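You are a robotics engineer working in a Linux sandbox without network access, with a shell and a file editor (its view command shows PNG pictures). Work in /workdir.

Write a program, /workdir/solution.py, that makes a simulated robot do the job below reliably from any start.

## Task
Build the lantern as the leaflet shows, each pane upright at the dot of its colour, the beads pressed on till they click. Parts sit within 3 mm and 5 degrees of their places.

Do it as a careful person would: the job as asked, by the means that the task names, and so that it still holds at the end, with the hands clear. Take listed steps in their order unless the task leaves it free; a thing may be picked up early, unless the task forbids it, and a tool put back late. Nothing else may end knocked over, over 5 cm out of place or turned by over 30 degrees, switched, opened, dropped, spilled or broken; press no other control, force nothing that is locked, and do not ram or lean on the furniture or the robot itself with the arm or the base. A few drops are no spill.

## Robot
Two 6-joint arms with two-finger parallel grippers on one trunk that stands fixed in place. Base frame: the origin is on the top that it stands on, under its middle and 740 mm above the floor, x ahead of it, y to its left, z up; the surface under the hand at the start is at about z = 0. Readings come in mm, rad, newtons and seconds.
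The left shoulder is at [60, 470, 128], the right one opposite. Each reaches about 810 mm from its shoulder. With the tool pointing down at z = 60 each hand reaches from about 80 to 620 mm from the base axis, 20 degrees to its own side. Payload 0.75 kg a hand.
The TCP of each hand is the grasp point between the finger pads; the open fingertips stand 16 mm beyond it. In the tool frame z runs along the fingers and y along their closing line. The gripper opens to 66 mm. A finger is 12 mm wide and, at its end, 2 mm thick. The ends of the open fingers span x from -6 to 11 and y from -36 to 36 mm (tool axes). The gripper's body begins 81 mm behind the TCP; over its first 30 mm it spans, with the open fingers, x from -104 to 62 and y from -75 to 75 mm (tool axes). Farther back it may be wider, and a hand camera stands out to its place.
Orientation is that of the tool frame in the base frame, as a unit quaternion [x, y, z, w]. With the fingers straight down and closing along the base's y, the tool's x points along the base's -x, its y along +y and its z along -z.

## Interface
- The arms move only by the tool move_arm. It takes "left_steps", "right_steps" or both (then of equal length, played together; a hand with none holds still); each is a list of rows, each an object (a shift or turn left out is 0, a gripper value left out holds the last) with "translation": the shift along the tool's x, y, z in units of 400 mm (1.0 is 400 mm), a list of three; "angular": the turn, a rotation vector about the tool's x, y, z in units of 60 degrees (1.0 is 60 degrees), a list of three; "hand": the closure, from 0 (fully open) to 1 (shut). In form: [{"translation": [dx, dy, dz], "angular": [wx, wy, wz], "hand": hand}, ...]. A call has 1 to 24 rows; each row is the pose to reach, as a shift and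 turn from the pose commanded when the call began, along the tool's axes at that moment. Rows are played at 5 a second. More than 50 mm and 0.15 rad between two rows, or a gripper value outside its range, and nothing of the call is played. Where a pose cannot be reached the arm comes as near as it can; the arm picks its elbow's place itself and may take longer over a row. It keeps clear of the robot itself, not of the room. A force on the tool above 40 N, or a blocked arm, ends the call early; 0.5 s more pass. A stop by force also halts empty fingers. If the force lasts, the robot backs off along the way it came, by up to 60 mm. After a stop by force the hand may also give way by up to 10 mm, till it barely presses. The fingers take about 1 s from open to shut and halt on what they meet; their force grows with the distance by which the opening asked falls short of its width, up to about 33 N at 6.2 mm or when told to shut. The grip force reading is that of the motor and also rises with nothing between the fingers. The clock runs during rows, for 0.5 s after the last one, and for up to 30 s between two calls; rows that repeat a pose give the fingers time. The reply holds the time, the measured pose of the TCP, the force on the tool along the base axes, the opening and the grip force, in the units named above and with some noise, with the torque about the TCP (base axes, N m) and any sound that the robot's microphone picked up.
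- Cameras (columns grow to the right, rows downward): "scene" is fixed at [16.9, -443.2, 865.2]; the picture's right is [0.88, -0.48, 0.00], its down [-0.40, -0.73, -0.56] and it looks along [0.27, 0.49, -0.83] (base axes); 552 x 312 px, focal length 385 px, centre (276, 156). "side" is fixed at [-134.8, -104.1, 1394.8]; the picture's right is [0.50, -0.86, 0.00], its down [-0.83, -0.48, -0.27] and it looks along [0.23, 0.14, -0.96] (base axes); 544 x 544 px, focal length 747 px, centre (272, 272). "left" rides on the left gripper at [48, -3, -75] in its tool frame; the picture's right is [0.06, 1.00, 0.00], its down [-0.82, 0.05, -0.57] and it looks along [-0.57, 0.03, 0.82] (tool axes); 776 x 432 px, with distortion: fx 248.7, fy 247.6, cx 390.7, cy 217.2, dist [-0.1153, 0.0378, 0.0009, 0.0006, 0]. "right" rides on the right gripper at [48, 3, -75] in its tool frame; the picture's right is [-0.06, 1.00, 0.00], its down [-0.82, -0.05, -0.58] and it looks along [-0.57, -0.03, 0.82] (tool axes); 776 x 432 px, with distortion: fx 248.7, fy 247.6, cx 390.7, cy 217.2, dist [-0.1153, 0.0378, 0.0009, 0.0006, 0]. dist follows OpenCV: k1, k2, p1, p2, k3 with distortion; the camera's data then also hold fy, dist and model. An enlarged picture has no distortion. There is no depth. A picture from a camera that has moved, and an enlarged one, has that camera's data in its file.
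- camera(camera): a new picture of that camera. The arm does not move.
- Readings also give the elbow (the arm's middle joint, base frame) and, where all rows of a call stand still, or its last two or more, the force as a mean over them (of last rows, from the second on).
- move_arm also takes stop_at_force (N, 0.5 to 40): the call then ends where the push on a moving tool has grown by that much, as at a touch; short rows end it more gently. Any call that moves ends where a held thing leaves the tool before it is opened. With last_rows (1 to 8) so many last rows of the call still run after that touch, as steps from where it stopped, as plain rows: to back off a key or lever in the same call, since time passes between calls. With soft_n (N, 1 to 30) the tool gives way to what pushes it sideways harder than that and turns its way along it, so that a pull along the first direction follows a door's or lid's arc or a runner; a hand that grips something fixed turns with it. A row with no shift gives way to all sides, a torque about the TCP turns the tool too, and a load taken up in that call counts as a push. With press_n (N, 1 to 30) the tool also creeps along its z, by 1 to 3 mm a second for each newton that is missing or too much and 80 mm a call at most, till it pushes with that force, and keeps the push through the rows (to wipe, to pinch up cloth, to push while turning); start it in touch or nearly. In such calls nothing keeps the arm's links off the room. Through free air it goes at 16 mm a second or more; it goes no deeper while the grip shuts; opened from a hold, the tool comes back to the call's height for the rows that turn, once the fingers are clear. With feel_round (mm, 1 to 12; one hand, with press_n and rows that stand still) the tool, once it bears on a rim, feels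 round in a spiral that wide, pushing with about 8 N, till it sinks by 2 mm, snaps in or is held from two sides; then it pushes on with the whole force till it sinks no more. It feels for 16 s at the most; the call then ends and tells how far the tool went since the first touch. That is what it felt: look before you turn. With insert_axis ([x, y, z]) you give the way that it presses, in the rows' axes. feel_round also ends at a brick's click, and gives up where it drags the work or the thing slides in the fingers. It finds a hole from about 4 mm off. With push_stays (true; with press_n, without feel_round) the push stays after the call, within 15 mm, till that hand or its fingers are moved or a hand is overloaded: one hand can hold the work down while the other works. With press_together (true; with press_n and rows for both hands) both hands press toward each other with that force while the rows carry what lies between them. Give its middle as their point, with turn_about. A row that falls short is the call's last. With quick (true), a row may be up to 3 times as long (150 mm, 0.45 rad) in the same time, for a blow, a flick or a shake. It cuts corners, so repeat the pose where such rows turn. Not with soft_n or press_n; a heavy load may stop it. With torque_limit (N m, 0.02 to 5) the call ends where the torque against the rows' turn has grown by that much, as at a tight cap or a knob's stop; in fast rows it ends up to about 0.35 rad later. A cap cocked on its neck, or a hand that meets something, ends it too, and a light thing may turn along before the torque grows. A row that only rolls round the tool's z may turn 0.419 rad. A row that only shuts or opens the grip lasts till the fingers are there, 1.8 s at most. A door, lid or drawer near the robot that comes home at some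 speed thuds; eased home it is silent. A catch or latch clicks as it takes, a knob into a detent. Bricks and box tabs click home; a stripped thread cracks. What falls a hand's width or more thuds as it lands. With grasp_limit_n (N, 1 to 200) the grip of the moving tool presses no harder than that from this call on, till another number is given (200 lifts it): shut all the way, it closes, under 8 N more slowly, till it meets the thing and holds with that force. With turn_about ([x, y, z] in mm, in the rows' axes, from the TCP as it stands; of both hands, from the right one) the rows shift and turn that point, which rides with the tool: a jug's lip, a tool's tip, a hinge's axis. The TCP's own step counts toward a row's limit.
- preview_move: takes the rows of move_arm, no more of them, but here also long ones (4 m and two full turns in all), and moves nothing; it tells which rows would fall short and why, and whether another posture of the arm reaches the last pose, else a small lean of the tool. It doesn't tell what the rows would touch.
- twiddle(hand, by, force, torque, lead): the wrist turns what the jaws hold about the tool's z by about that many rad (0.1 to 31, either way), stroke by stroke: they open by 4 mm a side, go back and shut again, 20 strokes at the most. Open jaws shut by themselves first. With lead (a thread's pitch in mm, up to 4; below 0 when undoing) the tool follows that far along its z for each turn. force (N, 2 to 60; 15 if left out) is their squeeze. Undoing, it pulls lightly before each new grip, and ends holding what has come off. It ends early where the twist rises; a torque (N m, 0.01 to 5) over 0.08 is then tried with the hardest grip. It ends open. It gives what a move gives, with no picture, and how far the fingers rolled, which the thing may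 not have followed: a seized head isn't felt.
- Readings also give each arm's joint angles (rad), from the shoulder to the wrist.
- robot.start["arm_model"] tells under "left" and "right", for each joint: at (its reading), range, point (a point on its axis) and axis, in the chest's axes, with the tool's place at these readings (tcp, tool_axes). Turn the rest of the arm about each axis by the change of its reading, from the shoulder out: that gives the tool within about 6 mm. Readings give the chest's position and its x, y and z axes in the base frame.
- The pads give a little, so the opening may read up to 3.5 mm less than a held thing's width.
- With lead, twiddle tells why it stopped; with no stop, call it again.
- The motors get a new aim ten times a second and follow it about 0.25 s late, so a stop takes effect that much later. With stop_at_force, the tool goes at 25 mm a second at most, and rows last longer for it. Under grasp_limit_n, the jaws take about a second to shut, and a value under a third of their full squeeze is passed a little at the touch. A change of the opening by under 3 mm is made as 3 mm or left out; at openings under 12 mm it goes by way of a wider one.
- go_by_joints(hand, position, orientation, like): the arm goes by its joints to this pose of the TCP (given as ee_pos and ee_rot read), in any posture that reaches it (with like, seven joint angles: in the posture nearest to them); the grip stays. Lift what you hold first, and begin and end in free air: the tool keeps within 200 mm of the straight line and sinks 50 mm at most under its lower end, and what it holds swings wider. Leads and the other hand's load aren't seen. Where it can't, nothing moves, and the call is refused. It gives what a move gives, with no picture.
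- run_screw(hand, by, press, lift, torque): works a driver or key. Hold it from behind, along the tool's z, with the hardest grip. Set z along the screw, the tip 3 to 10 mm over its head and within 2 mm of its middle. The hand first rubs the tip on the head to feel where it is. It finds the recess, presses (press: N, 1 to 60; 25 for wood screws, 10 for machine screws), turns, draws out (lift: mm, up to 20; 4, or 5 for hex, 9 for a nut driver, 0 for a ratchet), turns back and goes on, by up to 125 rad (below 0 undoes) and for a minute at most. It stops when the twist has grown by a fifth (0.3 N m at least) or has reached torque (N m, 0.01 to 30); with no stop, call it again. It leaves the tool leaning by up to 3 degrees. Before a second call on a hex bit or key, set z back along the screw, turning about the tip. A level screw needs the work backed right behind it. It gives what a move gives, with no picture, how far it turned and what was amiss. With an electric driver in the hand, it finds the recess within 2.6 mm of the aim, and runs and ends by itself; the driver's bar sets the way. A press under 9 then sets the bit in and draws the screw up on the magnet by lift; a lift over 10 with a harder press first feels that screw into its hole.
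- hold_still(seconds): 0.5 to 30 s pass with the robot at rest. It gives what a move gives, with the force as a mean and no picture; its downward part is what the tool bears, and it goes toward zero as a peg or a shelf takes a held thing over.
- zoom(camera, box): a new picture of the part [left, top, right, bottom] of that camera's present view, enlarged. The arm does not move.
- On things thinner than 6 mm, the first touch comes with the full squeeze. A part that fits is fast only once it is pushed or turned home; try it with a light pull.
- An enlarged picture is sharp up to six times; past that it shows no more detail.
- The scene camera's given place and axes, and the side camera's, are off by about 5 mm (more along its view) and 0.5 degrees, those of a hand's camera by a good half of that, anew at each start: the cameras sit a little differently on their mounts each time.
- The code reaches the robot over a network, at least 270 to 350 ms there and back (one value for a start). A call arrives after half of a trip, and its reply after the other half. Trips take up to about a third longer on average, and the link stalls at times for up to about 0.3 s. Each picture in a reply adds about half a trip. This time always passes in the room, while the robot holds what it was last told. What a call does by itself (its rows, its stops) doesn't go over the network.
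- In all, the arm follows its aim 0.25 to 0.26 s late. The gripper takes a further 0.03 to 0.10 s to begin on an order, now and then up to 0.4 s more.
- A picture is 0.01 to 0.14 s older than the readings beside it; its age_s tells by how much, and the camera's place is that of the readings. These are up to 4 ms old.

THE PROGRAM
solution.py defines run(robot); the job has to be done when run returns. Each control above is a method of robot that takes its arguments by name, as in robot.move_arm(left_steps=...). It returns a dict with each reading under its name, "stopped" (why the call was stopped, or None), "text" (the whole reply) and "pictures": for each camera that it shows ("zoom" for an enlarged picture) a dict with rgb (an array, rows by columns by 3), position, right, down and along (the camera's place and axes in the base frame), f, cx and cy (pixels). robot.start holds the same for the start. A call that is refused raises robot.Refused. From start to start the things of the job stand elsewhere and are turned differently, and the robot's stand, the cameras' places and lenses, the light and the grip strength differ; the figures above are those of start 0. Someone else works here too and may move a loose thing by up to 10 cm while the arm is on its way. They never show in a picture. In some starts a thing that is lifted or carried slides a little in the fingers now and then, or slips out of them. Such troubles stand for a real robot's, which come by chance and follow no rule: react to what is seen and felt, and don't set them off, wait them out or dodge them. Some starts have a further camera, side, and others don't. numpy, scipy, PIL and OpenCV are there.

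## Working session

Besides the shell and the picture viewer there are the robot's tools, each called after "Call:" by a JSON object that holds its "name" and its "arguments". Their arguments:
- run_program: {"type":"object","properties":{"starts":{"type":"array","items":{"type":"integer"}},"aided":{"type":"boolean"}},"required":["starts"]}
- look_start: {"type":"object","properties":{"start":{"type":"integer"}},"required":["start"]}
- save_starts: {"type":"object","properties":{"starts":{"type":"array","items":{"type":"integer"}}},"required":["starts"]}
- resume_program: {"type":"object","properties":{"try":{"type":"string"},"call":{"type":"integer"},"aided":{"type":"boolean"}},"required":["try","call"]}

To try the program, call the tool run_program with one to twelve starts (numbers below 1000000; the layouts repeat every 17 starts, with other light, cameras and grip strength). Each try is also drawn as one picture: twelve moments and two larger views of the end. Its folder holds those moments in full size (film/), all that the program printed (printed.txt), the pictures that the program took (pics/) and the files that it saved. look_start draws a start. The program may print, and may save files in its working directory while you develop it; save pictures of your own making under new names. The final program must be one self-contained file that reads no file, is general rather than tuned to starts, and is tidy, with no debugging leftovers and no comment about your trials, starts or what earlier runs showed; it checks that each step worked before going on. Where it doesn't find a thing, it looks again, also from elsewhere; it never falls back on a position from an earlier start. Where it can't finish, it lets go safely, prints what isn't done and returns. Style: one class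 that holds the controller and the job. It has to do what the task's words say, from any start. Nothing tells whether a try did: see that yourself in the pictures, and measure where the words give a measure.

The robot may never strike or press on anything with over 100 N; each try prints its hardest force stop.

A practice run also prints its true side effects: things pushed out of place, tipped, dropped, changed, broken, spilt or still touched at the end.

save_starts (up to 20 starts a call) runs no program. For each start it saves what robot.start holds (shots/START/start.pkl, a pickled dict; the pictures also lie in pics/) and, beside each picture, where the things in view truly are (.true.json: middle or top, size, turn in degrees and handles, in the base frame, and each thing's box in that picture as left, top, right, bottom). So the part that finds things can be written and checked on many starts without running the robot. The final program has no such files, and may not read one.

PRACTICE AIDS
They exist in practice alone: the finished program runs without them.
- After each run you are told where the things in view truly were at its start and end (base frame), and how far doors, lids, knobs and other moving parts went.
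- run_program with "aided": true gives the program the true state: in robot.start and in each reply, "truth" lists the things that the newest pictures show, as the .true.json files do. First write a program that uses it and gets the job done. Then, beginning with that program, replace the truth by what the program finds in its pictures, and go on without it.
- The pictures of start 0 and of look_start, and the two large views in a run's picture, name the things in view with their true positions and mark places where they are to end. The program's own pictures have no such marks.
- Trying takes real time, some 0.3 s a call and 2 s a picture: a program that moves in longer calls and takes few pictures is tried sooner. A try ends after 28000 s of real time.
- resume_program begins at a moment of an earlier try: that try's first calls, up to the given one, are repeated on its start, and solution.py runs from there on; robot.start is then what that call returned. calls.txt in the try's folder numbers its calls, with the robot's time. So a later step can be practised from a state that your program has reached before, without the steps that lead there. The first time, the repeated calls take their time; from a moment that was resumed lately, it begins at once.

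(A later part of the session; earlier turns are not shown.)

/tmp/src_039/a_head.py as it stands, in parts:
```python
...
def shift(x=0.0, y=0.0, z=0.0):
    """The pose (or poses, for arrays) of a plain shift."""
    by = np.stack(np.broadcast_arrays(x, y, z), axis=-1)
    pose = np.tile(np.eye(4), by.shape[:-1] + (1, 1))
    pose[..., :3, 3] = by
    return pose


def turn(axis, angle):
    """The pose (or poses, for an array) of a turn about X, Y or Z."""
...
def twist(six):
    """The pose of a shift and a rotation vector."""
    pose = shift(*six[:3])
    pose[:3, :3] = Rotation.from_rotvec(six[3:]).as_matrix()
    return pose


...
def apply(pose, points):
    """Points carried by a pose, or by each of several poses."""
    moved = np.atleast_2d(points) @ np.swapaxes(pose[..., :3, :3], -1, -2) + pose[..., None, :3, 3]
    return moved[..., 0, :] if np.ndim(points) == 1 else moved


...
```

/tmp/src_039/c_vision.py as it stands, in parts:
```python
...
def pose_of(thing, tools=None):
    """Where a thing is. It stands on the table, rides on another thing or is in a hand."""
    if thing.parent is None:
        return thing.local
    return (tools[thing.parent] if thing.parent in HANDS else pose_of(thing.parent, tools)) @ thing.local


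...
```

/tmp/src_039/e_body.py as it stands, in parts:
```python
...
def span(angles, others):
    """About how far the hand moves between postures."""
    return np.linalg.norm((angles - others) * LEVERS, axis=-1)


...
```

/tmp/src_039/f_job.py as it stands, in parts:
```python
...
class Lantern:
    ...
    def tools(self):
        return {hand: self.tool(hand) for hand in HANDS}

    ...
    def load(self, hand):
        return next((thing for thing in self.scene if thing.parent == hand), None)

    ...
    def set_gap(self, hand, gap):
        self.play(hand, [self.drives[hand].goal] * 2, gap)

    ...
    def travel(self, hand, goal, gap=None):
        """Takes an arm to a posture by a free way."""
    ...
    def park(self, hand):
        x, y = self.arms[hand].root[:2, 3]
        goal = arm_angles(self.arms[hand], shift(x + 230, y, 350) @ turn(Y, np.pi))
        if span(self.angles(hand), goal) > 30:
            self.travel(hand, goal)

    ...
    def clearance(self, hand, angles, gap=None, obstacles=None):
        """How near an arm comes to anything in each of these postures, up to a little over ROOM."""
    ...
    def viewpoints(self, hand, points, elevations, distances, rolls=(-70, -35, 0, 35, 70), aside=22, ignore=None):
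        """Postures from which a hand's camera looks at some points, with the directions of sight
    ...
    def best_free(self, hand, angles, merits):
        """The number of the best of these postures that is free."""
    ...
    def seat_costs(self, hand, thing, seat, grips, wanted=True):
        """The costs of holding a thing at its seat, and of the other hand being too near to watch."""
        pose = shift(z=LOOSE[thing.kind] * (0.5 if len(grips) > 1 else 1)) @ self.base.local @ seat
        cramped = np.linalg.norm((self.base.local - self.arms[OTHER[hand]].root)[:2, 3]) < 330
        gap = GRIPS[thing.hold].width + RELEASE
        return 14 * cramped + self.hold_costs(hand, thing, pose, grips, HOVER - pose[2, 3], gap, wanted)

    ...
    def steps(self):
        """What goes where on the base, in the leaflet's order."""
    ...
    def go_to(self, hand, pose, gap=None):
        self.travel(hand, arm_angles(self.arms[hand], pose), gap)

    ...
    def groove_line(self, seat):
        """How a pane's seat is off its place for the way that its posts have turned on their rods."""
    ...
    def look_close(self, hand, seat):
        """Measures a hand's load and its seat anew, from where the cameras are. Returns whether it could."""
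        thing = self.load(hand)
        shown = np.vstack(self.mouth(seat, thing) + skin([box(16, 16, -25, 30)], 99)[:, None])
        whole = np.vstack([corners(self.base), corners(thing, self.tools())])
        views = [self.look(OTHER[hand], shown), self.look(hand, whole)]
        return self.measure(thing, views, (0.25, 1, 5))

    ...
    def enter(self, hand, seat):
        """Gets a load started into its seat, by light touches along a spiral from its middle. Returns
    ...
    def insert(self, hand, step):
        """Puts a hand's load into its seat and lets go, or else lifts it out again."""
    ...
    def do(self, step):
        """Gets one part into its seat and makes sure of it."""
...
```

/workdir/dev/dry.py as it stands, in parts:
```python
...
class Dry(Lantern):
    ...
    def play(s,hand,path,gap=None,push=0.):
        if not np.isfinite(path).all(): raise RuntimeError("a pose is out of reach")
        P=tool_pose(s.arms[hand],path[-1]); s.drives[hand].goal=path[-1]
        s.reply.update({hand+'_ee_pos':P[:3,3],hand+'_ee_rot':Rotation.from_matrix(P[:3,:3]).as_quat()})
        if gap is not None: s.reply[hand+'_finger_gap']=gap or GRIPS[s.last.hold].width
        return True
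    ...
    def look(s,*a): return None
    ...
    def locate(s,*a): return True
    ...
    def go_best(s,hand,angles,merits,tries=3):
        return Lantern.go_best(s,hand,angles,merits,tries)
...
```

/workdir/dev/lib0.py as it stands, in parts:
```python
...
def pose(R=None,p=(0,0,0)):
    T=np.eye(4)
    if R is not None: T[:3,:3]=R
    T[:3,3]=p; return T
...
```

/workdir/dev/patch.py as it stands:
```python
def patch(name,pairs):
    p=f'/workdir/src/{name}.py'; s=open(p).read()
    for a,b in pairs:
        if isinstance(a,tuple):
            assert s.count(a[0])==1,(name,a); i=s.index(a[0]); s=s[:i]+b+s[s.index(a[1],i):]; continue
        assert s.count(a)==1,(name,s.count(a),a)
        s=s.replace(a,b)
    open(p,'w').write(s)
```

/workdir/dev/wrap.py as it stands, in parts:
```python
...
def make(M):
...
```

```bash
cd /workdir && dev/lb 039_start74 'choose bead' 'poise|CHECK' 130 | head -150
```

```text
1037 choose bead left at (294.5 0.8 0|0 0 0) tilt 10
1043 locate bead True gain 0.85 be90/65 (293.2 0.2 -0.8|0 0 0)
1048 close_on gap 16.3 force 33.5 (-2.4 0 20.0|-162.0 67.3 -14.2)
1057 measure True part (1.9 1.6 -0.4|-0.1 -0.4 0) base (0 -0.6 0|0 0 0) wr [0.2 -0.1 0.2] S57 1:42/5:57 be57/101
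1060 measure True part (-0.2 0 -0.1|0 0 0) base (0.2 0.1 0|0 0 0.1) wr [-0.1 0. -0.2] S41 0.25:41/1:45/5:49 be41/98
1065 sink 7.6 0 (0.2 -0.7 9.1|-0.1 0.1 0.1) F 0 0 8
1066 sink 5.1 0 (0.4 -0.8 9.0|-0.4 0 0) F 0 1 14
1067 sink 7.5 5 (0.3 -0.8 8.9|-0.3 -0.2 0.1) F 1 -2 11
1068 sink 7.4 10 (0.2 -0.8 8.9|-0.3 -0.2 0.1) F 3 -1 13
1072 measure True part (0.1 0 -0.1|0 0 0) base (0.1 0 0|0 0 0) wr [-0. 0. -0.] S46 be46/94
1074 sink 6.4 0 (-0.2 -0.7 9.0|-0.1 0 0) F 0 0 12
1075 sink 7.5 5 (-0.2 -0.6 8.9|-0.1 -0.2 -0.2) F -1 1 12
1076 sink 7.4 10 (-0.3 -0.6 8.9|-0.1 -0.2 -0.2) F -1 2 12
1080 measure True part (0.1 0 0|0 0 0) base (-0.1 0.1 0|0 0 0) wr [0.1 0. 0.2] S51 be51/94
1083 sink 6.8 0 (0.4 -0.1 9.3|0.1 0.3 0.1) F 0 2 10
1084 sink 7.8 5 (0.4 -0.2 9.3|0.1 -0.3 0) F 2 -1 12
1085 sink 7.8 10 (0.3 -0.3 9.2|-0.1 -0.1 0.2) F 2 -3 14
1089 measure True part (-0.1 0 0|0 0 0) base (0 -0.1 0|0 0 0) wr [-0.1 -0.1 -0.1] S48 be48/93
1094 sink 6.5 0 (0.2 -0.9 9.2|-0.1 0 0.3) F -1 1 10
1095 sink 7.6 5 (0.2 -0.9 9.2|-0.1 0 0.2) F 0 -1 10
1096 sink 7.6 10 (0.2 -0.9 9.2|-0.1 0 0.2) F 1 2 15
1100 measure True part (0 0 0.1|0 0 0) base (0.1 -0.1 0|0 0 0) wr [0.1 0. -0. ] S38 0.25:38/1:48/5:48 be38/94
1102 sink 7.2 0 (-0.8 -0.2 9.0|0 0.3 0) F 2 -2 8
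1103 sink 5.0 0 (-0.7 -0.2 9.0|0 -0.2 -0.1) F 1 -1 11
1104 sink 7.5 5 (-0.8 -0.2 8.9|0 -0.2 -0.1) F -1 1 11
1105 sink 7.4 10 (-0.8 -0.2 8.8|0 -0.2 -0.1) F -4 3 12
1109 measure True part (0 0 0.2|0 0 0) base (0 0 0|0 0 0) wr [-0. 0.1 -0. ] S50 be50/94
1112 sink 6.5 0 (0.3 0.3 8.8|0.2 0.1 0) F 2 -1 10
1113 sink 7.3 5 (0.3 0.3 8.7|0 -0.1 0) F 0 3 9
1114 sink 7.2 10 (0.4 0.2 8.7|-0.1 0 0) F 2 0 16
1118 measure True part (0.2 -0.1 -0.2|0 0 0) base (-0.1 0.1 0|0 0 0) wr [0.1 -0. -0.1] S50 be50/100
1122 sink 6.5 0 (0.9 -0.1 8.8|-0.1 -0.3 -0.1) F 1 -1 11
1123 sink 7.3 5 (0.8 -0.2 8.8|0 -0.2 -0.2) F 0 1 13
1124 sink 7.3 10 (0.8 -0.2 8.8|-0.2 -0.1 -0.1) F -3 3 15
1126 enter False
1127 insert False
1132 measure True part (-0.7 0.1 0.5|0 0 0) base (-0.2 -0.1 0|0 0 -0.1) wr [0.1 -0.2 0.3] S54 be54/100
1135 measure True part (-0.1 0 0|0 0 0) base (-0.2 -0.1 0|0 0 0.1) wr [0. -0.1 -0.3] S46 be46/99
1138 sink 6.4 0 (-0.1 0.6 8.4|-0.2 0.1 0.1) F 1 0 9
1139 sink 6.9 5 (-0.2 0.6 8.4|0 -0.2 0) F 0 2 10
1140 sink 6.9 10 (-0.2 0.5 8.3|0 -0.2 0) F 0 2 15
1144 measure True part (-0.1 0 0|0 0 0) base (0 0 0|0 0 0) wr [-0.1 -0.3 0.2] S55 be55/96
1149 sink 6.1 0 (0 0 8.4|-0.1 -0.1 0) F 1 -1 11
1150 sink 6.9 5 (0 0 8.3|-0.1 -0.1 0) F 0 2 10
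1151 sink 6.8 10 (-0.1 -0.1 8.3|0 -0.1 0) F -2 3 13
1155 measure True part (0.1 0 0|0 0 0) base (0 0 0|0 0 0) wr [0. 0.2 -0.3] S55 be55/96
1157 sink 6.5 0 (0.1 -0.5 8.1|0.2 0.2 -0.1) F 3 0 9
1158 sink 4.1 0 (0.1 -0.5 8.1|0.1 0.3 -0.1) F 1 0 12
1159 sink 6.6 5 (0.1 -0.5 8.1|-0.1 0.1 -0.1) F -1 1 9
1160 sink 6.6 10 (0 -0.5 8.0|-0.1 0 -0.1) F 2 -2 16
1164 measure True part (-0.1 0 0.2|0 0 0) base (0 0 0|0 0 0) wr [0. -0.1 0. ] S53 be53/94
1167 sink 7.1 0 (0.1 0.2 7.9|0 0.1 0.3) F 1 -1 8
1168 sink 3.9 0 (0.2 0.1 7.9|-0.2 -0.1 0.1) F 0 1 12
1169 sink 6.4 5 (0.1 0.1 7.9|-0.3 -0.2 0) F -1 1 11
1170 sink 6.4 10 (0.1 0.1 7.8|-0.2 -0.1 0) F -2 4 14
1174 measure True part (0 0 -0.2|0 0 0) base (-0.1 -0.1 0|0 0 0) wr [-0.2 0. 0.2] S54 be54/96
1177 sink 6.8 0 (0.5 0.3 8.0|0.1 -0.1 0) F 1 1 7
1178 sink 4.0 0 (1.1 -0.6 8.1|-0.3 -0.2 0) F -1 2 13
1179 sink 6.6 5 (1.0 -0.7 8.1|-0.3 -0.3 0.1) F 4 -1 10
1180 sink 6.6 10 (1.0 -0.7 8.1|-0.3 -0.3 0.2) F 4 -2 13
1184 measure True part (0.1 0 0.1|0 0 0) base (0.1 0 0|0 0 0) wr [0.2 0.1 -0.1] S48 be48/98
1187 sink 6.8 0 (-0.8 0.2 8.1|0.2 0.1 0) F -1 1 7
1188 sink 4.1 0 (-0.3 -0.5 8.1|0 0 0) F -2 0 12
1189 sink 6.6 5 (-0.3 -0.5 8.1|0 0 0) F -1 1 10
1190 sink 6.6 10 (-0.3 -0.5 8.0|0 0 0) F -4 4 12
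1194 measure True part (0 0 -0.1|0 0 0) base (0.1 0 0|0 0 0) wr [-0. 0. 0.1] S52 be52/95
1198 sink 6.0 0 (-0.1 -1.1 6.8|-0.1 -0.1 -0.1) F 0 -1 7
1199 sink 2.8 0 (0.1 -1.8 6.1|-0.4 -0.4 -0.1) F 1 -1 12
1200 sink 4.6 5 (-0.8 -1.1 1.7|0.2 0.2 -0.1) F 3 -4 5
1203 measure True part (0.2 0 0.2|0 0 0) base (0.1 0 0|0 0 0) wr [0.2 -0. 0.3] S45 be45/88
1203 enter True
1204 sink -2.7 0 (-0.1 -3.3 0.6|-0.1 -0.3 -0.2) F 1 -4 11
1205  ['heard: snap']
1205 sink -0.9 5 (-0.2 -3.3 0|-0.5 -0.4 -0.4) F 2 -1 7
1208 insert True
1210 measure True part (0.3 1.4 -0.6|0.4 -0.2 0) base (1.1 1.2 0|0 0 -0.3) wr S73 be73/112
1210 check [-0.03 0.41 -0.15] 0.5 True
1210 check True
1210 choose bead left at (222.5 84.5 0|0 0 0) tilt 10
1216 locate bead True gain 0.87 be89/65 (221.4 83.5 -1.8|0 0 0)
1221 close_on gap 16.3 force 33.0 (-3.8 0 20.5|161.8 66.7 14.6)
1230 measure True part (0.4 1.7 0|0 0 0) base (0.6 0.1 0|0 0 0) wr [0.8 0.1 0.2] S36 1:36/5:33 be36/119
1233 measure True part (1.5 0.2 -2.5|0 1.6 0) base (-0.2 0.1 0|0 0 0) wr [-0.1 -0.3 0.1] S53 0.25:39/1:37/5:53 be53/81
1237 sink 6.4 0 (0.4 0.6 10.4|0.2 -0.4 0.2) F 1 0 12
1238 sink 8.8 5 (0.4 0.6 10.3|0.3 -0.4 0.2) F 0 2 10
1239 sink 8.8 10 (0.2 0.5 10.1|0.1 -0.2 0.3) F 0 3 14
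1243 measure True part (0.2 0 0.2|0 0 0) base (0 0.1 0|0 0 0) wr [-0.1 0.2 -0. ] S49 be49/81
1245 sink 6.3 0 (0.3 0.1 9.8|-0.2 -0.2 0.2) F -1 2 13
1246 sink 8.3 5 (0.4 0.1 9.8|-0.2 -0.2 0.2) F -1 2 12
1247 sink 8.3 10 (0.4 -0.3 9.3|0 0.1 -0.1) F -2 3 14
1251 measure True part (-0.3 0 -0.2|0 0 0) base (0 0 0|0 0 0) wr [-0. -0.2 -0.1] S48 be48/81
1253 sink 5.7 0 (0.8 0.5 9.1|0 0.1 -0.2) F 2 0 12
1254 sink 7.7 5 (0.8 0.5 9.1|0.1 0 -0.1) F -1 3 9
1255 sink 7.6 10 (0.8 0.4 9.1|0.1 -0.2 -0.1) F 3 -2 16
1259 measure True part (0.1 0 -0.1|0 0 0) base (-0.1 -0.1 0|0 0 0) wr [-0.1 0.1 0.3] S53 be53/79
1264 sink 6.6 0 (0.2 0 9.7|0.1 0 0) F 1 -2 12
1265 sink 8.2 5 (0.3 0 9.7|0.1 -0.2 0) F 0 2 9
1266 sink 8.2 10 (0.4 0 9.7|0.1 -0.2 0) F 2 -2 16
1270 measure True part (-0.1 0 0.1|0 0 0) base (0 0.1 0|0 0 0) wr [0. -0. -0.3] S53 be53/80
1272 sink 5.6 0 (0.5 -0.1 9.6|0 -0.2 0) F 2 -2 12
1273 sink 8.1 5 (0.6 -0.2 9.6|0.1 -0.3 0) F 1 -2 13
1274 sink 8.1 10 (0.4 -0.4 9.2|0 -0.2 0) F -2 4 12
1278 measure True part (0.5 0.2 -1.4|0 -0.1 0) base (0 -0.1 0|0 0 0) wr [-0.1 -0.1 0.2] S59 0.25:42/1:51/5:59 be59/81
1282 sink 6.7 0 (-0.3 0.1 10.6|0.1 -0.2 0.1) F 1 0 14
1283 sink 9.1 5 (-0.2 0.1 10.6|0 -0.2 0.3) F 0 3 11
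1284 sink 9.1 10 (-0.2 0.1 10.6|0.1 0 0) F -4 5 14
1288 measure True part (0 0 0|0 0 0) base (-0.4 0.1 0|0 0 0.1) wr [-0.1 -0.1 -0.1] S59 be59/77
1290 sink 6.6 0 (0.4 0 10.7|0 0.1 0) F 0 1 11
1291 sink 9.2 5 (0.4 -0.1 10.7|0 0 -0.1) F 0 1 11
1292 sink 9.2 10 (0.5 -0.1 10.7|0.1 -0.1 -0.1) F 1 -1 17
1294 enter False
1295 insert False
1305 measure True part (-1.9 -0.2 2.8|0 0 0) base (0 -0.4 0|0 0 0) wr [0.4 -0. 0.6] S49 be49/118 be81/59
1308 measure True part (-0.1 0 0.1|0 0 0) base (-0.2 -0.1 0|0 0 0) wr [0. -0.1 0.1] S48 be48/91 be65/63
1313 sink 6.3 0 (-0.3 -0.8 6.5|-0.1 0.1 0) F 0 -1 6
1314 sink 2.5 0 (0.4 -0.9 3.2|-0.3 0 -0.1) F 1 -2 5
1315 sink 0.5 0 (0.3 -0.6 0.9|-0.3 0 -0.1) F 2 -1 5
1318 measure True part (0.1 0 0|0 0 0) base (-0.1 0 0|0 0 0) wr [-0.1 -0.1 -0.1] S46 be46/89 be63/47
1318 enter True
1319  ['heard: snap']
1319 sink -3.2 0 (0.3 -0.8 -0.3|-0.3 -0.1 -0.1) F 2 -1 9
1322 insert True
1324 measure True part (-0.9 0.5 -0.3|0 0.4 0) base (0.6 0.9 0|0 0 -1.0) wr S78 be78/123 be66/53
1324 check [-0.08 0.39 0.01] 0.4 True
1324 check True
1324 choose bead left at (168.9 41.6 0|0 0 0) tilt 10
1329 locate bead True gain 0.88 be84/65 (167.8 41.4 -1.2|0 0 0)
1333 close_on gap 17.1 force 33.4 (-1.7 0 20.5|21.8 168.9 1.2)
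1342 measure True part (-0.4 1.6 -0.5|0 -0.1 0) base (0.4 0.7 0|0 0 -0.1) wr [-0. -0.3 0.7] S56 be98/98 be56/110 be80/72
1345 measure True part (0 0 -0.2|0 0 0) base (-0.1 0.1 0|0 0 0.1) wr [0.2 0.1 0.1] S60 be88/50 be60/101 be75/72
1349 sink 5.6 0 (-0.9 2.0 7.1|0.2 0.4 0.3) F 0 0 8
1350 sink 3.0 0 (-0.1 2.0 1.9|-0.2 -0.1 -0.2) F 2 -3 4
1353 measure True part (0.3 0 0.4|0 0 0) base (0.1 -0.1 0|0 0 0) wr [-0.1 0. -0.1] S48 be89/48 be48/94 be75/77
1353 enter True
1354 sink -2.8 0 (-0.6 2.4 1.1|-0.1 0.4 -0.2) F 3 -3 11
1355 sink -0.4 5 (-0.6 2.4 1.1|0 0.7 -0.2) F 4 -5 12
1356 sink -0.4 10 (-0.1 2.3 1.1|0.3 0.4 0) F -2 1 11
1357 sink -0.5 15 (-0.2 2.3 0.9|0.3 0.3 -0.3) F 2 -4 18
1358 sink -0.6 20 (1.1 2.1 -2.5|0.1 -0.2 -0.2) F 3 -6 20
1359 sink -6.5 0 (0.6 2.2 -2.3|0.2 0 -0.1) F 0 -3 11
1360 sink -3.8 5 (0.6 2.3 -2.3|0.3 0.2 -0.1) F 0 -3 12
1361 sink -3.8 10 (0.6 2.3 -2.4|0.3 0.2 -0.1) F 2 -4 15
1362 sink -3.9 15 (0.7 2.1 -2.5|0.2 0 -0.2) F -2 1 17
1363 sink -4.0 20 (0.8 2.0 -2.5|0.2 0 -0.2) F -3 1 19
1364 sink -4.0 25 (0.8 2.1 -2.7|0.2 -0.1 -0.2) F -3 0 24
1365 sink -4.2 30 (0.9 2.1 -2.8|0.2 -0.1 -0.2) F -7 3 27
1368 insert True
1370 measure True part (-0.1 1.1 1.6|0.4 -0.1 0) base (2.6 -1.4 0|0 0 2.3) wr S78 be100/53 be78/109 be70/95
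1370 check [-0.34 0.18 1.19] 0.4 False
1374 sink 0.7 0 (2.1 0.2 1.1|-0.2 -0.2 0.6) F 0 0 5
```

```bash
cd /workdir && cat > /tmp/p1.py <<'EOF'
import sys; sys.path.insert(0,'/workdir/dev')
from patch import patch
patch('f_job',[
('''        return -4.5 < self.gap(hand) - GRIPS[thing.hold].width < 3 and self.gap(hand) > 0.6
''','''        return 0.4 * GRIPS[thing.hold].width < self.gap(hand) < GRIPS[thing.hold].width + 3
'''),
('''        """Takes an arm to a posture by a free way."""
        drive = self.drives[hand]
        if not np.isfinite(goal).all():
            raise RuntimeError("a pose is out of reach")
''','''        """Takes an arm to a posture by a free way. The fingers narrow to gap before, or widen to it after."""
        drive = self.drives[hand]
        if not np.isfinite(goal).all():
            raise RuntimeError("a pose is out of reach")
        if gap is not None and gap < self.gap(hand) - 3:
            self.set_gap(hand, gap)
'''),
('''            if not self.play(hand, drive.goal + parts * (stop - drive.goal), gap):
''','''            if not self.play(hand, drive.goal + parts * (stop - drive.goal)):
'''),
('''                raise RuntimeError(f"the {hand} arm didn't get where it was sent")
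''','''                raise RuntimeError(f"the {hand} arm didn't get where it was sent")
        if gap is not None and gap > self.gap(hand) + 3:
            self.set_gap(hand, gap)
'''),
('''            few = few[self.clearance(hand, angles[few], obstacles=obstacles) > ROOM]
''','''            few = few[self.clearance(hand, angles[few], None if self.load(hand) else OPEN, obstacles) > ROOM]
'''),
(('''    def go_best(''','''    def locate('''),
'''    def go_best(self, hand, angles, merits, tries=3):
        """Takes an arm to the best of these postures that it can get to, and returns the number of that."""
        best = self.best_free(hand, angles, merits)
        try:
            self.travel(hand, angles[best], None if self.load(hand) else OPEN)
        except RuntimeError:
            if tries == 1 or self.reply["stopped"]:
                raise
            return self.go_best(hand, angles, merits - 9 * (span(angles, angles[best]) < 120), tries - 1)
        return best

'''),
('''            visited.append(self.go_best(hand, angles, np.minimum(novelty, 1.5) + 3 * shown - far / 500))
''','''            visited.append(angles[self.go_best(hand, angles, np.minimum(novelty, 1.5) + 3 * shown - far / 500)])
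'''),
('''        self.set_gap(hand, GRIPS[thing.hold].opening)
        self.go_to(hand, pose_of(thing) @ grip @ shift(z=-BACK))
''','''        self.go_to(hand, pose_of(thing) @ grip @ shift(z=-BACK), GRIPS[thing.hold].opening)
'''),
('''        self.set_gap(hand, 0)
        self.go_to(hand, shift(z=35) @ pose)
''','''        self.go_to(hand, shift(z=35) @ pose, 0)
'''),
('''        self.set_gap(taker, GRIPS[thing.hold].opening)
        self.go_to(taker, pose_of(thing, self.tools()) @ taking @ shift(z=-BACK))
''','''        self.go_to(taker, pose_of(thing, self.tools()) @ taking @ shift(z=-BACK), GRIPS[thing.hold].opening)
'''),
('''        angles, sights, share = self.viewpoints(watcher, shown, (20, 30, 42), (260, 340, 430, 520), range(-60, 61, 30))
''','''        elevations = (8, 16, 24) if thing.kind == "bead" else (20, 30, 42)
        angles, sights, share = self.viewpoints(watcher, shown, elevations, (260, 340, 430, 520), range(-60, 61, 30))
'''),
('''            angles, sights, share = self.viewpoints(watcher, shown, (20, 32, 44, 56), (200, 260, 340, 460),
''','''            angles, sights, share = self.viewpoints(watcher, shown, (*elevations, 54), (200, 260, 340, 460),
'''),
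('''        self.go_best(watcher, angles, merits + crossing[self.best_free(watcher, angles, merits + extras)])
        views = [self.look(watcher, shown)]
        self.go_best(watcher, angles, merits + extras)
''','''        first = self.go_best(watcher, angles, merits + crossing[self.best_free(watcher, angles, merits + extras)])
        views = [self.look(watcher, shown)]
        self.go_best(watcher, angles, merits + extras + crossing[first])
'''),
(('''    def groove_line(''','''    def look_close('''),
'''    def steer(self, thing, seat):
        """Where on the base a held part is steered to. A pane follows its posts, which may have turned on
        their rods. The light, held by its flame, is tipped a little to keep the gripper off the rods."""
        if thing.hold == "flame":
            return seat @ twist(np.r_[0, 0, 0, 5 * DEG * np.cross(thing.local[Z, :3], (0, 0, 1))])
        if thing.kind != "pane":
            return seat
        posts, offsets = [t.local for t in self.scene if t.seated and t.kind == "post"], []
        for side in (-1, 1):
            post = min(posts, key=lambda pose: np.linalg.norm(pose[:3, 3] - apply(seat, (side * PITCH, 0, 0))))
            offsets.append(-side * 9.7 * np.clip(post[1, 0], -0.07, 0.07))
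        return seat @ shift(y=np.mean(offsets)) @ turn(Z, (offsets[1] - offsets[0]) / 65)

    def over(self, hand, seat, height):
        """The tool's pose that puts its load so high above a seat."""
        thing = self.load(hand)
        return shift(z=height) @ self.base.local @ self.steer(thing, seat) @ inv(thing.local)

'''),
('''        thing, snaps = self.load(hand), self.snaps
        if not self.enter(hand, seat):
            return False
''','''        thing, snaps = self.load(hand), self.snaps
        cost = self.seat_costs(hand, thing, self.steer(thing, seat), inv(thing.local)[None])[0, 0]
        if not (np.isfinite(cost) and self.enter(hand, seat)):
            return False
'''),
('''        inside = entry - min(3.5, 0.45 * entry)
''','''        inside = entry - {"light": 2.25, "bead": 5.0}.get(thing.kind, 3.5)
'''),
])
patch('e_body',[
('''places=[(0, 67), (-16, 67), (16, 67), (-21, 42), (21, 42)],''','''places=[(0, 67), (-16, 67), (16, 67), (-21, 42), (21, 42), (-21, 24), (21, 24)],'''),
('''(-120, 0, 120), (220, 290),''','''(-120, 0, 120), (175, 230, 290),'''),
])
EOF
python3 /tmp/p1.py && cd dev && (OMP_NUM_THREADS=1 python3 dry.py 0-9 47 64 > /tmp/d1.txt & OMP_NUM_THREADS=1 python3 dry.py 9-17 30 54 > /tmp/d2.txt; wait; cat /tmp/d1.txt /tmp/d2.txt)
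```

```text
0 OK  [320.  52.]  li:L0 po:L10 po:L20 po:L10 po:L10 pa:R20 pa:R50 pa:R60~L20 pa:L40 ro:L20 be:L10 be:L20 be:L10 be:L10 34s
1 OK  [370. -48.]  li:L10_R0 po:R10 po:R20 po:R20 po:L20 pa:R20 pa:R10 pa:R40 pa:R10 ro:L30 be:R10 be:R10 be:R20 be:R20 20s
2 OK  [346. 185.]  li:L0 po:L10 po:L10 po:L10 po:L10 pa:R40~L40 pa:L40 pa:R40~L40 pa:L20 ro:L20 be:L10 be:L10 be:L10 be:L20 29s
3 OK  [187.  47.]  li:R10_R0 po:L10 po:L10 po:L10 po:L20 pa:R20 pa:R40~L40 pa:R10 pa:R10 ro:L20 be:L10 be:L10 be:R10 be:L10 26s
4 OK  [ 95. 269.]  li:L0 po:L10 po:L10 po:L10 po:L20 pa:R40~L40 pa:R40~L40 pa:R40~L40 pa:R40~L40 ro:L10 be:L10 be:L30 be:L30 be:R20_L10 30s
5 OK  [155.  49.]  li:L0 po:L10 po:L10 po:L10 po:L20 pa:R20 pa:R10 pa:R40~L40 pa:L30 ro:L20 be:L10 be:L10 be:L10 be:R20 27s
6 OK  [358. 186.]  li:L0 po:L0 po:L10 po:L10 po:L10 pa:R40~L40 pa:R40~L40 pa:R40~L40 pa:L40 ro:L10 be:L10 be:L10 be:L10 be:L10 25s
7 OK  [430. -70.]  li:R10_R0 po:R20 po:L30 po:L30 po:R50 pa:R20 pa:R40 pa:R20 pa:R20 ro:L30 be:R20 be:R20 be:R10 be:R10 14s
8 OK  [251.  19.]  li:L0 po:L20 po:L10 po:L10 po:L20 pa:R30 pa:R20 pa:R10 pa:R10 ro:L20 be:R10 be:L10 be:L10 be:R20 20s
47 OK  [467. -24.]  li:L50f po:L40 po:L30 po:L40 po:L10_R30 pa:R40 pa:R20 pa:R40~L40 pa:R20 ro:L40 be:L30 be:L20 be:R20 be:R20 24s
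64 OK  [467. -24.]  li:L50f po:L40 po:L30 po:L40 po:L10_R30 pa:R40~L40 pa:R40 pa:R20 pa:R20 ro:L40 be:L30 be:L20 be:R20 be:R20 28s
9 OK  [297. -87.]  li:R0 po:L20 po:R10 po:L40 po:L20 pa:R10 pa:R10 pa:R10 pa:R0 ro:L20 be:R10 be:R10 be:R20 be:R20 22s
10 OK  [225.  78.]  li:R20_L0 po:L10 po:L10 po:R0 po:L10 pa:L10 pa:L10 pa:L10 pa:L10 ro:R10 be:L10 be:L10 be:L10 be:L10 22s
11 OK  [274. 156.]  li:L0 po:L10 po:L10 po:L10 po:L10 pa:R50 pa:L40 pa:L50 pa:L30 ro:L10 be:L10 be:L10 be:L10 be:L10 19s
12 OK  [357. 113.]  li:L0 po:L20 po:L10 po:L10 po:L10 pa:R60~L20 pa:R50 pa:R40 pa:R60~L20 ro:L20 be:L10 be:L10 be:L10 be:R20 31s
13 OK  [467. -24.]  li:L50f po:L40 po:L30 po:L40 po:L10_R30 pa:R20 pa:R40~L40 pa:R20 pa:R40 ro:L40 be:L30 be:L20 be:R20 be:R20 25s
14 OK  [319.  63.]  li:L0 po:L20 po:L10 po:L20 po:L20 pa:R20 pa:R30 pa:R20 pa:R50~L20 ro:L20 be:L10 be:L10 be:R20 be:L10 22s
15 OK  [275.  50.]  li:L0 po:R20 po:L10 po:L10 po:L10 pa:R40~L40 pa:R20 pa:R20 pa:R20 ro:L10 be:L10 be:L10 be:L10 be:R10 26s
16 OK  [ 90. 223.]  li:L0 po:L0 po:L20 po:L10 po:L20 pa:R50~L20 pa:R40~L40 pa:R40~L40 pa:R40~L40 ro:L10 be:L10 be:L10 be:L10 be:L10 25s
30 OK  [467. -24.]  li:L50f po:L40 po:L30 po:L40 po:L10_R30 pa:R20 pa:R20 pa:R40 pa:L50 ro:L40 be:L30 be:L20 be:R20 be:R20 19s
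54 OK  [187.  47.]  li:R10_R0 po:L10 po:L10 po:L10 po:L20 pa:R40~L40 pa:R10 pa:R20 pa:R10 ro:L20 be:L10 be:L10 be:R10 be:L10 25s
```

```bash
cd /workdir && ls runs/039_start74 | grep ck_ | tail -22 | tr '\n' ' '; echo; ls runs/039_start68 | grep ck_ | tail -22 | tr '\n' ' '; echo; ls runs/039_start64 | grep ck_ | head -5| tr '\n' ' '; cat > dev/rs <<'EOF'
#!/bin/bash
# writes a resume stub: rs RUN CALL FIRST LAST [extra python lines run before]
cat > /workdir/solution.py <<EOT
import sys,glob; sys.path[:0]=['/workdir/src','/workdir/dev']
import f_job as M, wrap as Wr
from f_job import *
def run(robot):
    $5
    L=Wr.make(M)(robot,glob.glob('/workdir/runs/$1/ck_$(printf %04d $2)_*')[0]); L.reply=robot.start
    for step in L.steps()[$3:$4]: L.do(step)
    for h in HANDS: L.park(h)
EOT
EOF
chmod +x dev/rs; df -h /workdir | tail -1; cat dev/replay.py
```

```text
ck_0912_lined.pkl ck_0941_fit_pane.pkl ck_0950_took_pane.pkl ck_0960_lined.pkl ck_0997_fit_pane.pkl ck_1006_took_roof.pkl ck_1014_lined.pkl ck_1037_fit_roof.pkl ck_1049_took_bead.pkl ck_1057_lined.pkl ck_1132_lined.pkl ck_1210_fit_bead.pkl ck_1222_took_bead.pkl ck_1230_lined.pkl ck_1305_lined.pkl ck_1324_fit_bead.pkl ck_1334_took_bead.pkl ck_1342_lined.pkl ck_1383_fit_bead.pkl ck_1399_took_bead.pkl ck_1407_lined.pkl ck_1427_fit_bead.pkl 
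ck_0604_lined.pkl ck_0643_trouble.pkl ck_0662_recovered.pkl ck_0671_took_bead.pkl ck_0678_lined.pkl ck_0766_lined.pkl ck_0840_set.pkl ck_0849_trouble.pkl ck_0865_recovered.pkl ck_0875_took_bead.pkl ck_0884_lined.pkl ck_0965_lined.pkl ck_1036_set.pkl ck_1046_trouble.pkl ck_1063_recovered.pkl ck_1075_took_bead.pkl ck_1083_lined.pkl ck_1166_lined.pkl ck_1243_lined.pkl ck_1317_lined.pkl ck_1386_lined.pkl ck_1457_lined.pkl 
ck_0063_survey.pkl ck_0072_took_light.pkl ck_0081_lined.pkl ck_0128_fit_light.pkl ck_0131_trouble.pkl /dev/vda        252G   16G   66G  20% /
import sys,pickle,glob,time; sys.path[:0]=['/workdir/src','/workdir/dev','/workdir']
import f_job as M
from f_job import *
from mont import mont
from wrap import where
np.set_printoptions(precision=2,suppress=True,linewidth=200)
W=lambda P:where(M,P)
def state(path):
    L=Lantern.__new__(Lantern); L.eases={}; vars(L).update(pickle.load(open(sorted(glob.glob('/workdir/runs/'+path))[-1],'rb'))); return L
def bgr(v,k=120): return np.clip((v.rgb/v.balance if hasattr(v,'rgb') else v.image)*k,0,255).astype(np.uint8)[...,::-1].copy()
def draw(v,things,scene=None,k=120):
    im=bgr(v,k)
    for t in things:
        l=outline(v,t,scene or things,300)
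        for (x,y),o in zip(l.pixels,l.outer): cv2.circle(im,(int(x),int(y)),1 if o else 0,(0,255,0) if o else (255,0,255),-1)
    return im
import json,os
def pic(run,n):
    z=[int(l.split()[0]) for l in open(f'/workdir/runs/{run}/calls.txt') if l.strip().endswith('zoom')]
    n=sorted(int(f.split('_')[0]) for f in os.listdir(f'/workdir/runs/{run}/pics') if f.endswith('zoom.json'))[z.index(n)]
    p=json.load(open(f'/workdir/runs/{run}/pics/{n:03d}_zoom.json')); p['rgb']=cv2.imread(f'/workdir/runs/{run}/pics/{n:03d}_zoom.png')[...,::-1].copy(); return p
def shot(L,run,n,cam,angles=None):
    p=pic(run,n); a={h:arm_angles(L.nominal[h],L.reading(h)) for h in HANDS}; a.update(angles or {})
    a[cam]=arm_angles(L.nominal[cam],camera_pose(p)@inv(L.nominal[cam].camera))
    return SimpleNamespace(camera=cam,picture=p,gaps={h:L.gap(h) for h in HANDS},angles=a)
```

```bash
cd /workdir && dev/rs 039_start74 1037 10 14 && cat solution.py
```

```text
import sys,glob; sys.path[:0]=['/workdir/src','/workdir/dev']
import f_job as M, wrap as Wr
from f_job import *
def run(robot):
    
    L=Wr.make(M)(robot,glob.glob('/workdir/runs/039_start74/ck_1037_*')[0]); L.reply=robot.start
    for step in L.steps()[10:14]: L.do(step)
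    for h in HANDS: L.park(h)
```

Call:
{"name": "resume_program", "arguments": {"try": "039_start74", "call": 1037}}

```text
start 74: the program ran to its end; ended at 2605 s after 223 calls; force stops 0; side effects: none; picture: runs/040_start74/film.png
truly, at the start (base frame, mm): lantern base middle [358.0, 186.0, 62.0], turned 75.0 degrees; battery tea light middle [418.0, 355.0, 18.0], turned -68.0 degrees; grooved post middle [413.0, 297.0, 45.0], turned -63.0 degrees; grooved post middle [87.0, 195.0, 45.0], turned 97.0 degrees; grooved post middle [123.0, 73.0, 45.0], turned -106.0 degrees; grooved post middle [396.0, 31.0, 45.0], turned 174.0 degrees; lantern pane middle [369.0, -139.0, 51.0], turned -10.0 degrees; lantern pane middle [352.0, -241.0, 51.0], turned -10.0 degrees; lantern pane middle [377.0, -93.0, 51.0], turned -10.0 degrees; lantern pane middle [360.0, -191.0, 51.0], turned -10.0 degrees; lantern roof middle [372.0, 591.0, 21.0], turned -67.0 degrees; cap bead middle [158.0, 112.0, 9.0], turned -179.0 degrees; cap bead middle [173.0, 41.0, 9.0], turned -109.0 degrees; cap bead middle [227.0, 83.0, 9.0], turned -65.0 degrees; cap bead middle [298.0, -1.0, 9.0], turned -155.0 degrees; slotted block middle [365.0, -165.0, 11.0], turned -100.0 degrees
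truly, at the end (base frame, mm): lantern base middle [348.0, 180.0, 62.0], turned 85.0 degrees; battery tea light middle [348.0, 180.0, 38.0], turned -148.0 degrees; grooved post middle [386.0, 135.0, 65.0], turned 85.0 degrees; grooved post middle [393.0, 218.0, 65.0], turned 85.0 degrees; grooved post middle [309.0, 226.0, 65.0], turned -5.0 degrees; grooved post middle [302.0, 141.0, 65.0], turned -97.0 degrees; lantern pane middle [306.0, 183.0, 65.0], turned 86.0 degrees; lantern pane middle [344.0, 138.0, 65.0], turned -4.0 degrees; lantern pane middle [351.0, 222.0, 65.0], turned 175.0 degrees; lantern pane middle [389.0, 176.0, 65.0], turned -95.0 degrees; lantern roof middle [348.0, 180.0, 131.0], turned -5.0 degrees; cap bead middle [393.0, 218.0, 125.0], turned 92.0 degrees; cap bead middle [386.0, 135.0, 125.0], turned 32.0 degrees; cap bead middle [302.0, 142.0, 125.0], turned -143.0 degrees; cap bead middle [309.0, 225.0, 125.0], turned -144.0 degrees
```

```bash
cd /workdir && dev/lb 040_start74 'choose bead' 'poise|CHECK' 130 | head -130
```

```text
1037 choose bead left at (294.5 0.8 0|0 0 0) tilt 10
1043 locate bead True gain 0.85 be89/64 (293.0 0.2 -0.9|0 0 0)
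1050 close_on gap 16.7 force 32.6 (-1.7 0 21.3|-162.0 67.5 -13.8)
1059 measure True part (0.4 0.2 -0.1|0 0 0) base (-0.4 -0.4 0|0 0 0) wr [0.3 -0.5 0.1] S46 be46/112
1062 measure True part (0.3 0 0.1|0 0 0) base (-0.2 -0.2 0|0 0 0) wr [0.1 -0.1 -0.1] S50 be50/112
1068 sink 5.6 0 (-0.2 -0.7 4.7|0.1 0.1 -0.3) F 1 0 4
1069 sink 0.7 0 (-0.2 -1.0 1.5|0 0 -0.2) F 1 0 5
1072 measure True part (0.4 1.3 0.5|0 0 0) base (0.2 -0.1 0|0 0 0) wr [0.1 -0. 0. ] S50 0.25:35/1:50 be50/76
1072 enter True
1073 sink -2.8 0 (-0.8 -2.6 0.9|-0.3 -0.2 -0.1) F -1 -2 12
1074 sink -0.6 5 (-0.9 -2.6 0.9|-0.4 -0.2 -0.2) F 0 -2 12
1075  ['heard: snap']
1075 sink -0.6 10 (-1.3 -2.2 0|-0.4 -0.1 -0.1) F 0 -2 14
1078 insert True
1080 measure True part (0.2 1.2 -0.4|0.4 -0.1 0) base (0.7 0.7 0|0 0 -0.8) wr S72 be72/97
1080 check [-0. 0.34 -0.04] 0.4 True
1080 check True
1080 choose bead left at (222.5 84.5 0|0 0 0) tilt 10
1086 locate bead True gain 0.86 be92/66 (221.5 83.5 -0.7|0 0 0)
1090 close_on gap 16.3 force 33.1 (-2.1 0 20.0|162.2 67.3 14.3)
1100 measure True part (-0.8 1.6 0.8|0 0.1 0) base (0.6 0.3 0|0 0 0.1) wr [0.8 -0.2 0.2] S31 1:31/5:42 be31/123 be72/40
1103 measure True part (-1.1 0.1 1.5|0 -0.1 0) base (-0.4 0.2 0|0 0 0) wr [-0.3 0.2 -0.3] S51 0.25:31/1:51 be51/100 be55/58
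1107 sink 5.9 0 (0.9 -0.2 5.4|-0.1 -0.3 0.2) F 1 -1 4
1108 sink 1.4 0 (1.3 -1.2 1.9|-0.2 -0.4 0.1) F 1 -2 3
1111 measure True part (0 0 0.1|0 0 0) base (0.2 0.1 0|0 0 0) wr [-0.2 -0.2 0.5] S48 be48/91 be44/58
1111 enter True
1112 sink -1.8 0 (1.8 -1.6 -1.3|0.2 -0.2 -0.1) F 0 -2 8
1113  ['heard: snap']
1113 sink -5.3 0 (2.0 -1.6 -2.3|0.2 -0.4 -0.2) F 0 -2 10
1116 insert True
1118 measure True part (0.5 1.0 -0.1|0.2 -0.1 0) base (0.3 0.3 0|0 0 -0.5) wr S79 be79/116 be75/44
1118 check [0.39 0.49 -0.02] 0.2 True
1118 check True
1118 choose bead left at (168.9 41.6 0|0 0 0) tilt 10
1124 locate bead True gain 0.88 be80/65 (168.0 41.6 -0.7|0 0 0)
1129 close_on gap 17.1 force 33.1 (-2.9 0 20.3|21.6 168.6 2.0)
1138 measure True part (0.1 1.2 -0.5|0 0 0) base (0.3 0.1 0|0 0 -0.2) wr [0. -0.1 0.7] S52 be88/69 be52/119 be76/78
1141 measure True part (0 0.1 -0.2|0 0 0) base (0 -0.1 0|0 0 0.1) wr [0.1 -0. -0. ] S59 be56/30 be59/97 be68/51
1146 sink 5.3 0 (-0.4 0 8.6|0.1 0 -0.1) F 3 -3 11
1147 sink 7.1 5 (-0.5 0.1 8.5|0.2 0.2 -0.1) F 4 -2 13
1148 sink 7.0 10 (-0.4 0.2 8.4|0.2 0.2 -0.1) F -2 4 12
1152 measure True part (0 0 -0.1|0 0 0) base (-0.4 -0.1 0|0 0 0) wr [0.1 -0. 0.1] S57 be47/36 be57/96 be72/51
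1154 sink 6.8 0 (0.2 -0.2 8.7|0 0.2 0.1) F 3 -4 10
1155 sink 4.7 0 (-0.2 0 8.7|0.2 0.4 0.1) F -3 5 6
1156 sink 7.2 5 (-0.2 0.1 8.7|0.1 0.3 0.2) F 0 2 9
1157 sink 7.1 10 (-0.2 0.1 8.6|0.2 0.4 0.2) F -2 3 13
1161 measure True part (0 -0.1 0|0 0 0) base (-0.1 0 0|0 0 -0.1) wr [0.1 -0.2 0.1] S57 be46/39 be57/98 be69/49
1163 sink 6.8 0 (0.2 1.0 7.2|-0.1 -0.3 -0.3) F 2 -1 4
1164 sink 3.2 0 (0.4 1.6 3.1|0 -0.3 -0.4) F 3 -3 4
1168 measure True part (0.1 0.1 0|0 0 0) base (0.1 0.2 0|0 0 0) wr [0. 0. -0.2] S51 be47/40 be51/99 be63/38
1170 sink 6.9 0 (0 0 8.7|-0.1 -0.3 0) F 3 -2 9
1171 sink 4.7 0 (-0.1 0 8.7|0 -0.1 0) F 2 -4 11
1172 sink 7.2 5 (0 0 8.5|-0.1 0.1 0) F 3 -3 12
1173 sink 7.0 10 (0 0.1 8.4|0 0.2 0) F -3 5 13
1177 measure True part (0 0 -0.1|0 0 0) base (0 0 0|0 0 0) wr [0.1 0.2 0.1] S63 be50/40 be63/95 be69/49
1180 sink 6.3 0 (-0.3 0.5 7.9|0 0.1 0.1) F 0 -2 4
1181 sink 3.9 0 (-1.1 1.0 4.8|0 0.1 0) F 1 -1 4
1182 sink 0.8 0 (-1.0 1.0 2.1|0 0.2 0) F 3 -2 6
1185 measure True part (0 0 0.3|0 0 0) base (0.3 0 0|0 0 0) wr [-0.1 0.1 -0.4] S54 be55/34 be54/97 be64/39
1185 enter True
1186 sink -2.3 0 (-0.8 2.4 1.5|0.1 0.4 0) F 2 -4 8
1187 sink 0 5 (-0.3 2.1 1.4|0.1 0.3 0) F -2 0 8
1188 sink -0.1 10 (-0.3 2.1 1.3|0.1 0.3 0) F 3 -5 15
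1189 sink -0.2 15 (-0.2 2.0 0.7|0.1 0.3 0) F 4 -6 17
1190 sink -0.8 20 (0.4 2.0 -2.1|0 0.1 -0.2) F 5 -7 20
1191 sink -3.6 25 (0.4 2.0 -2.3|0 0.1 -0.2) F -2 2 22
1192 sink -3.8 30 (0.4 2.0 -2.4|0 0.1 -0.2) F 4 -7 31
1195 insert True
1197 measure True part (0.4 1.4 1.6|0.4 -0.1 0) base (0.3 -0.1 0|0 0 0.4) wr S80 be72/25 be80/121 be75/96
1197 check [0.08 0.47 1.17] 0.4 False
1201 sink 2.1 0 (-0.4 -1.0 1.3|-0.1 0.1 0.2) F 1 -1 4
1202 sink -2.7 0 (1.0 -1.9 0.7|-0.5 -0.4 0.2) F 3 -5 10
1203 sink -0.8 5 (0.8 -1.8 0.6|-0.7 -0.5 0.2) F 3 -4 12
1204 sink -0.9 10 (0.3 -0.3 0.5|-0.3 -0.2 0.3) F -3 2 11
1205  ['heard: snap']
1205 sink -1.0 15 (0.2 -0.3 -0.4|-0.2 0 0.3) F -3 2 15
1207 press_top 
1209 measure True part (0.3 0.9 0.4|0.3 -0.1 0) base (0.2 -0.3 0|0 0 0) wr S71 be80/25 be71/104 be80/41
1209 check [0.02 0.26 0.13] 0.3 True
1209 check True
1209 choose bead left at (153.4 112.6 0|0 0 0) tilt 10
1214 locate bead True gain 0.85 be80/65 (152.1 112.0 -0.6|0 0 0)
1218 close_on gap 16.7 force 32.9 (-1.7 0 20.4|170.6 45.6 14.5)
1227 measure True part (-0.2 1.5 0.3|0 0 0) base (0 0.1 0|0 0 0) wr [-0.1 -0.2 0.6] S53 be77/220 be79/148 be77/93 be53/107
1230 measure True part (0.1 0.1 -0.1|0 0 0) base (0 0 0|0 0 0) wr [-0. -0.2 -0. ] S46 be62/135 be58/153 be66/84 be46/99
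1234 sink 7.0 0 (-0.5 -0.6 7.9|-0.1 0 -0.1) F 1 0 8
1235 sink 3.9 0 (-0.2 -0.4 7.7|0.1 -0.1 0) F 1 0 12
1236 sink 6.2 5 (-0.1 -0.3 7.7|0.2 -0.3 0) F 3 0 15
1237 sink 6.2 10 (-0.3 -0.4 6.9|0 -0.2 0) F -3 4 13
1241 measure True part (-0.1 0 0.1|0 0 0) base (-0.2 0.1 0|0 0 0) wr [0.1 -0. -0.1] S43 0.25:43/1:50/5:41 be57/140 be44/144 be64/8
1244 sink 6.4 0 (0.9 -0.2 6.3|-0.2 0.2 0.1) F 2 -2 5
1245 sink 2.3 0 (1.8 -1.2 2.9|-0.1 0 0.2) F 1 -1 4
1248 measure True part (0 0 -0.1|0 0 0) base (0 0 0|0 0 0) wr [0. -0. 0.2] S50 be63/150 be42/134 be65/84 be50/95
1248 enter True
1249 sink -1.2 0 (1.9 -1.1 0.6|0.2 -0.2 -0.4) F 1 -2 8
1250 sink -3.4 0 (1.9 -0.9 0.5|0.2 -0.2 -0.4) F 1 -2 11
1251 sink -1.0 5 (2.0 -0.9 0.4|0.1 -0.3 -0.5) F -2 2 10
1252 sink -1.1 10 (1.8 -0.9 0.2|-0.1 -0.2 -0.2) F -5 3 12
1253  ['heard: snap']
1253 sink -1.3 15 (1.8 -1.1 -1.2|-0.3 0 -0.2) F 0 0 18
1256 insert True
1258 measure True part (1.2 0.6 -0.1|0.1 -0.3 0) base (0.3 0 0|0 0 -0.1) wr S81 be73/154 be71/99 be70/55 be81/98
1258 check [0.57 0.33 -0. ] 0.3 True
1258 check True
```

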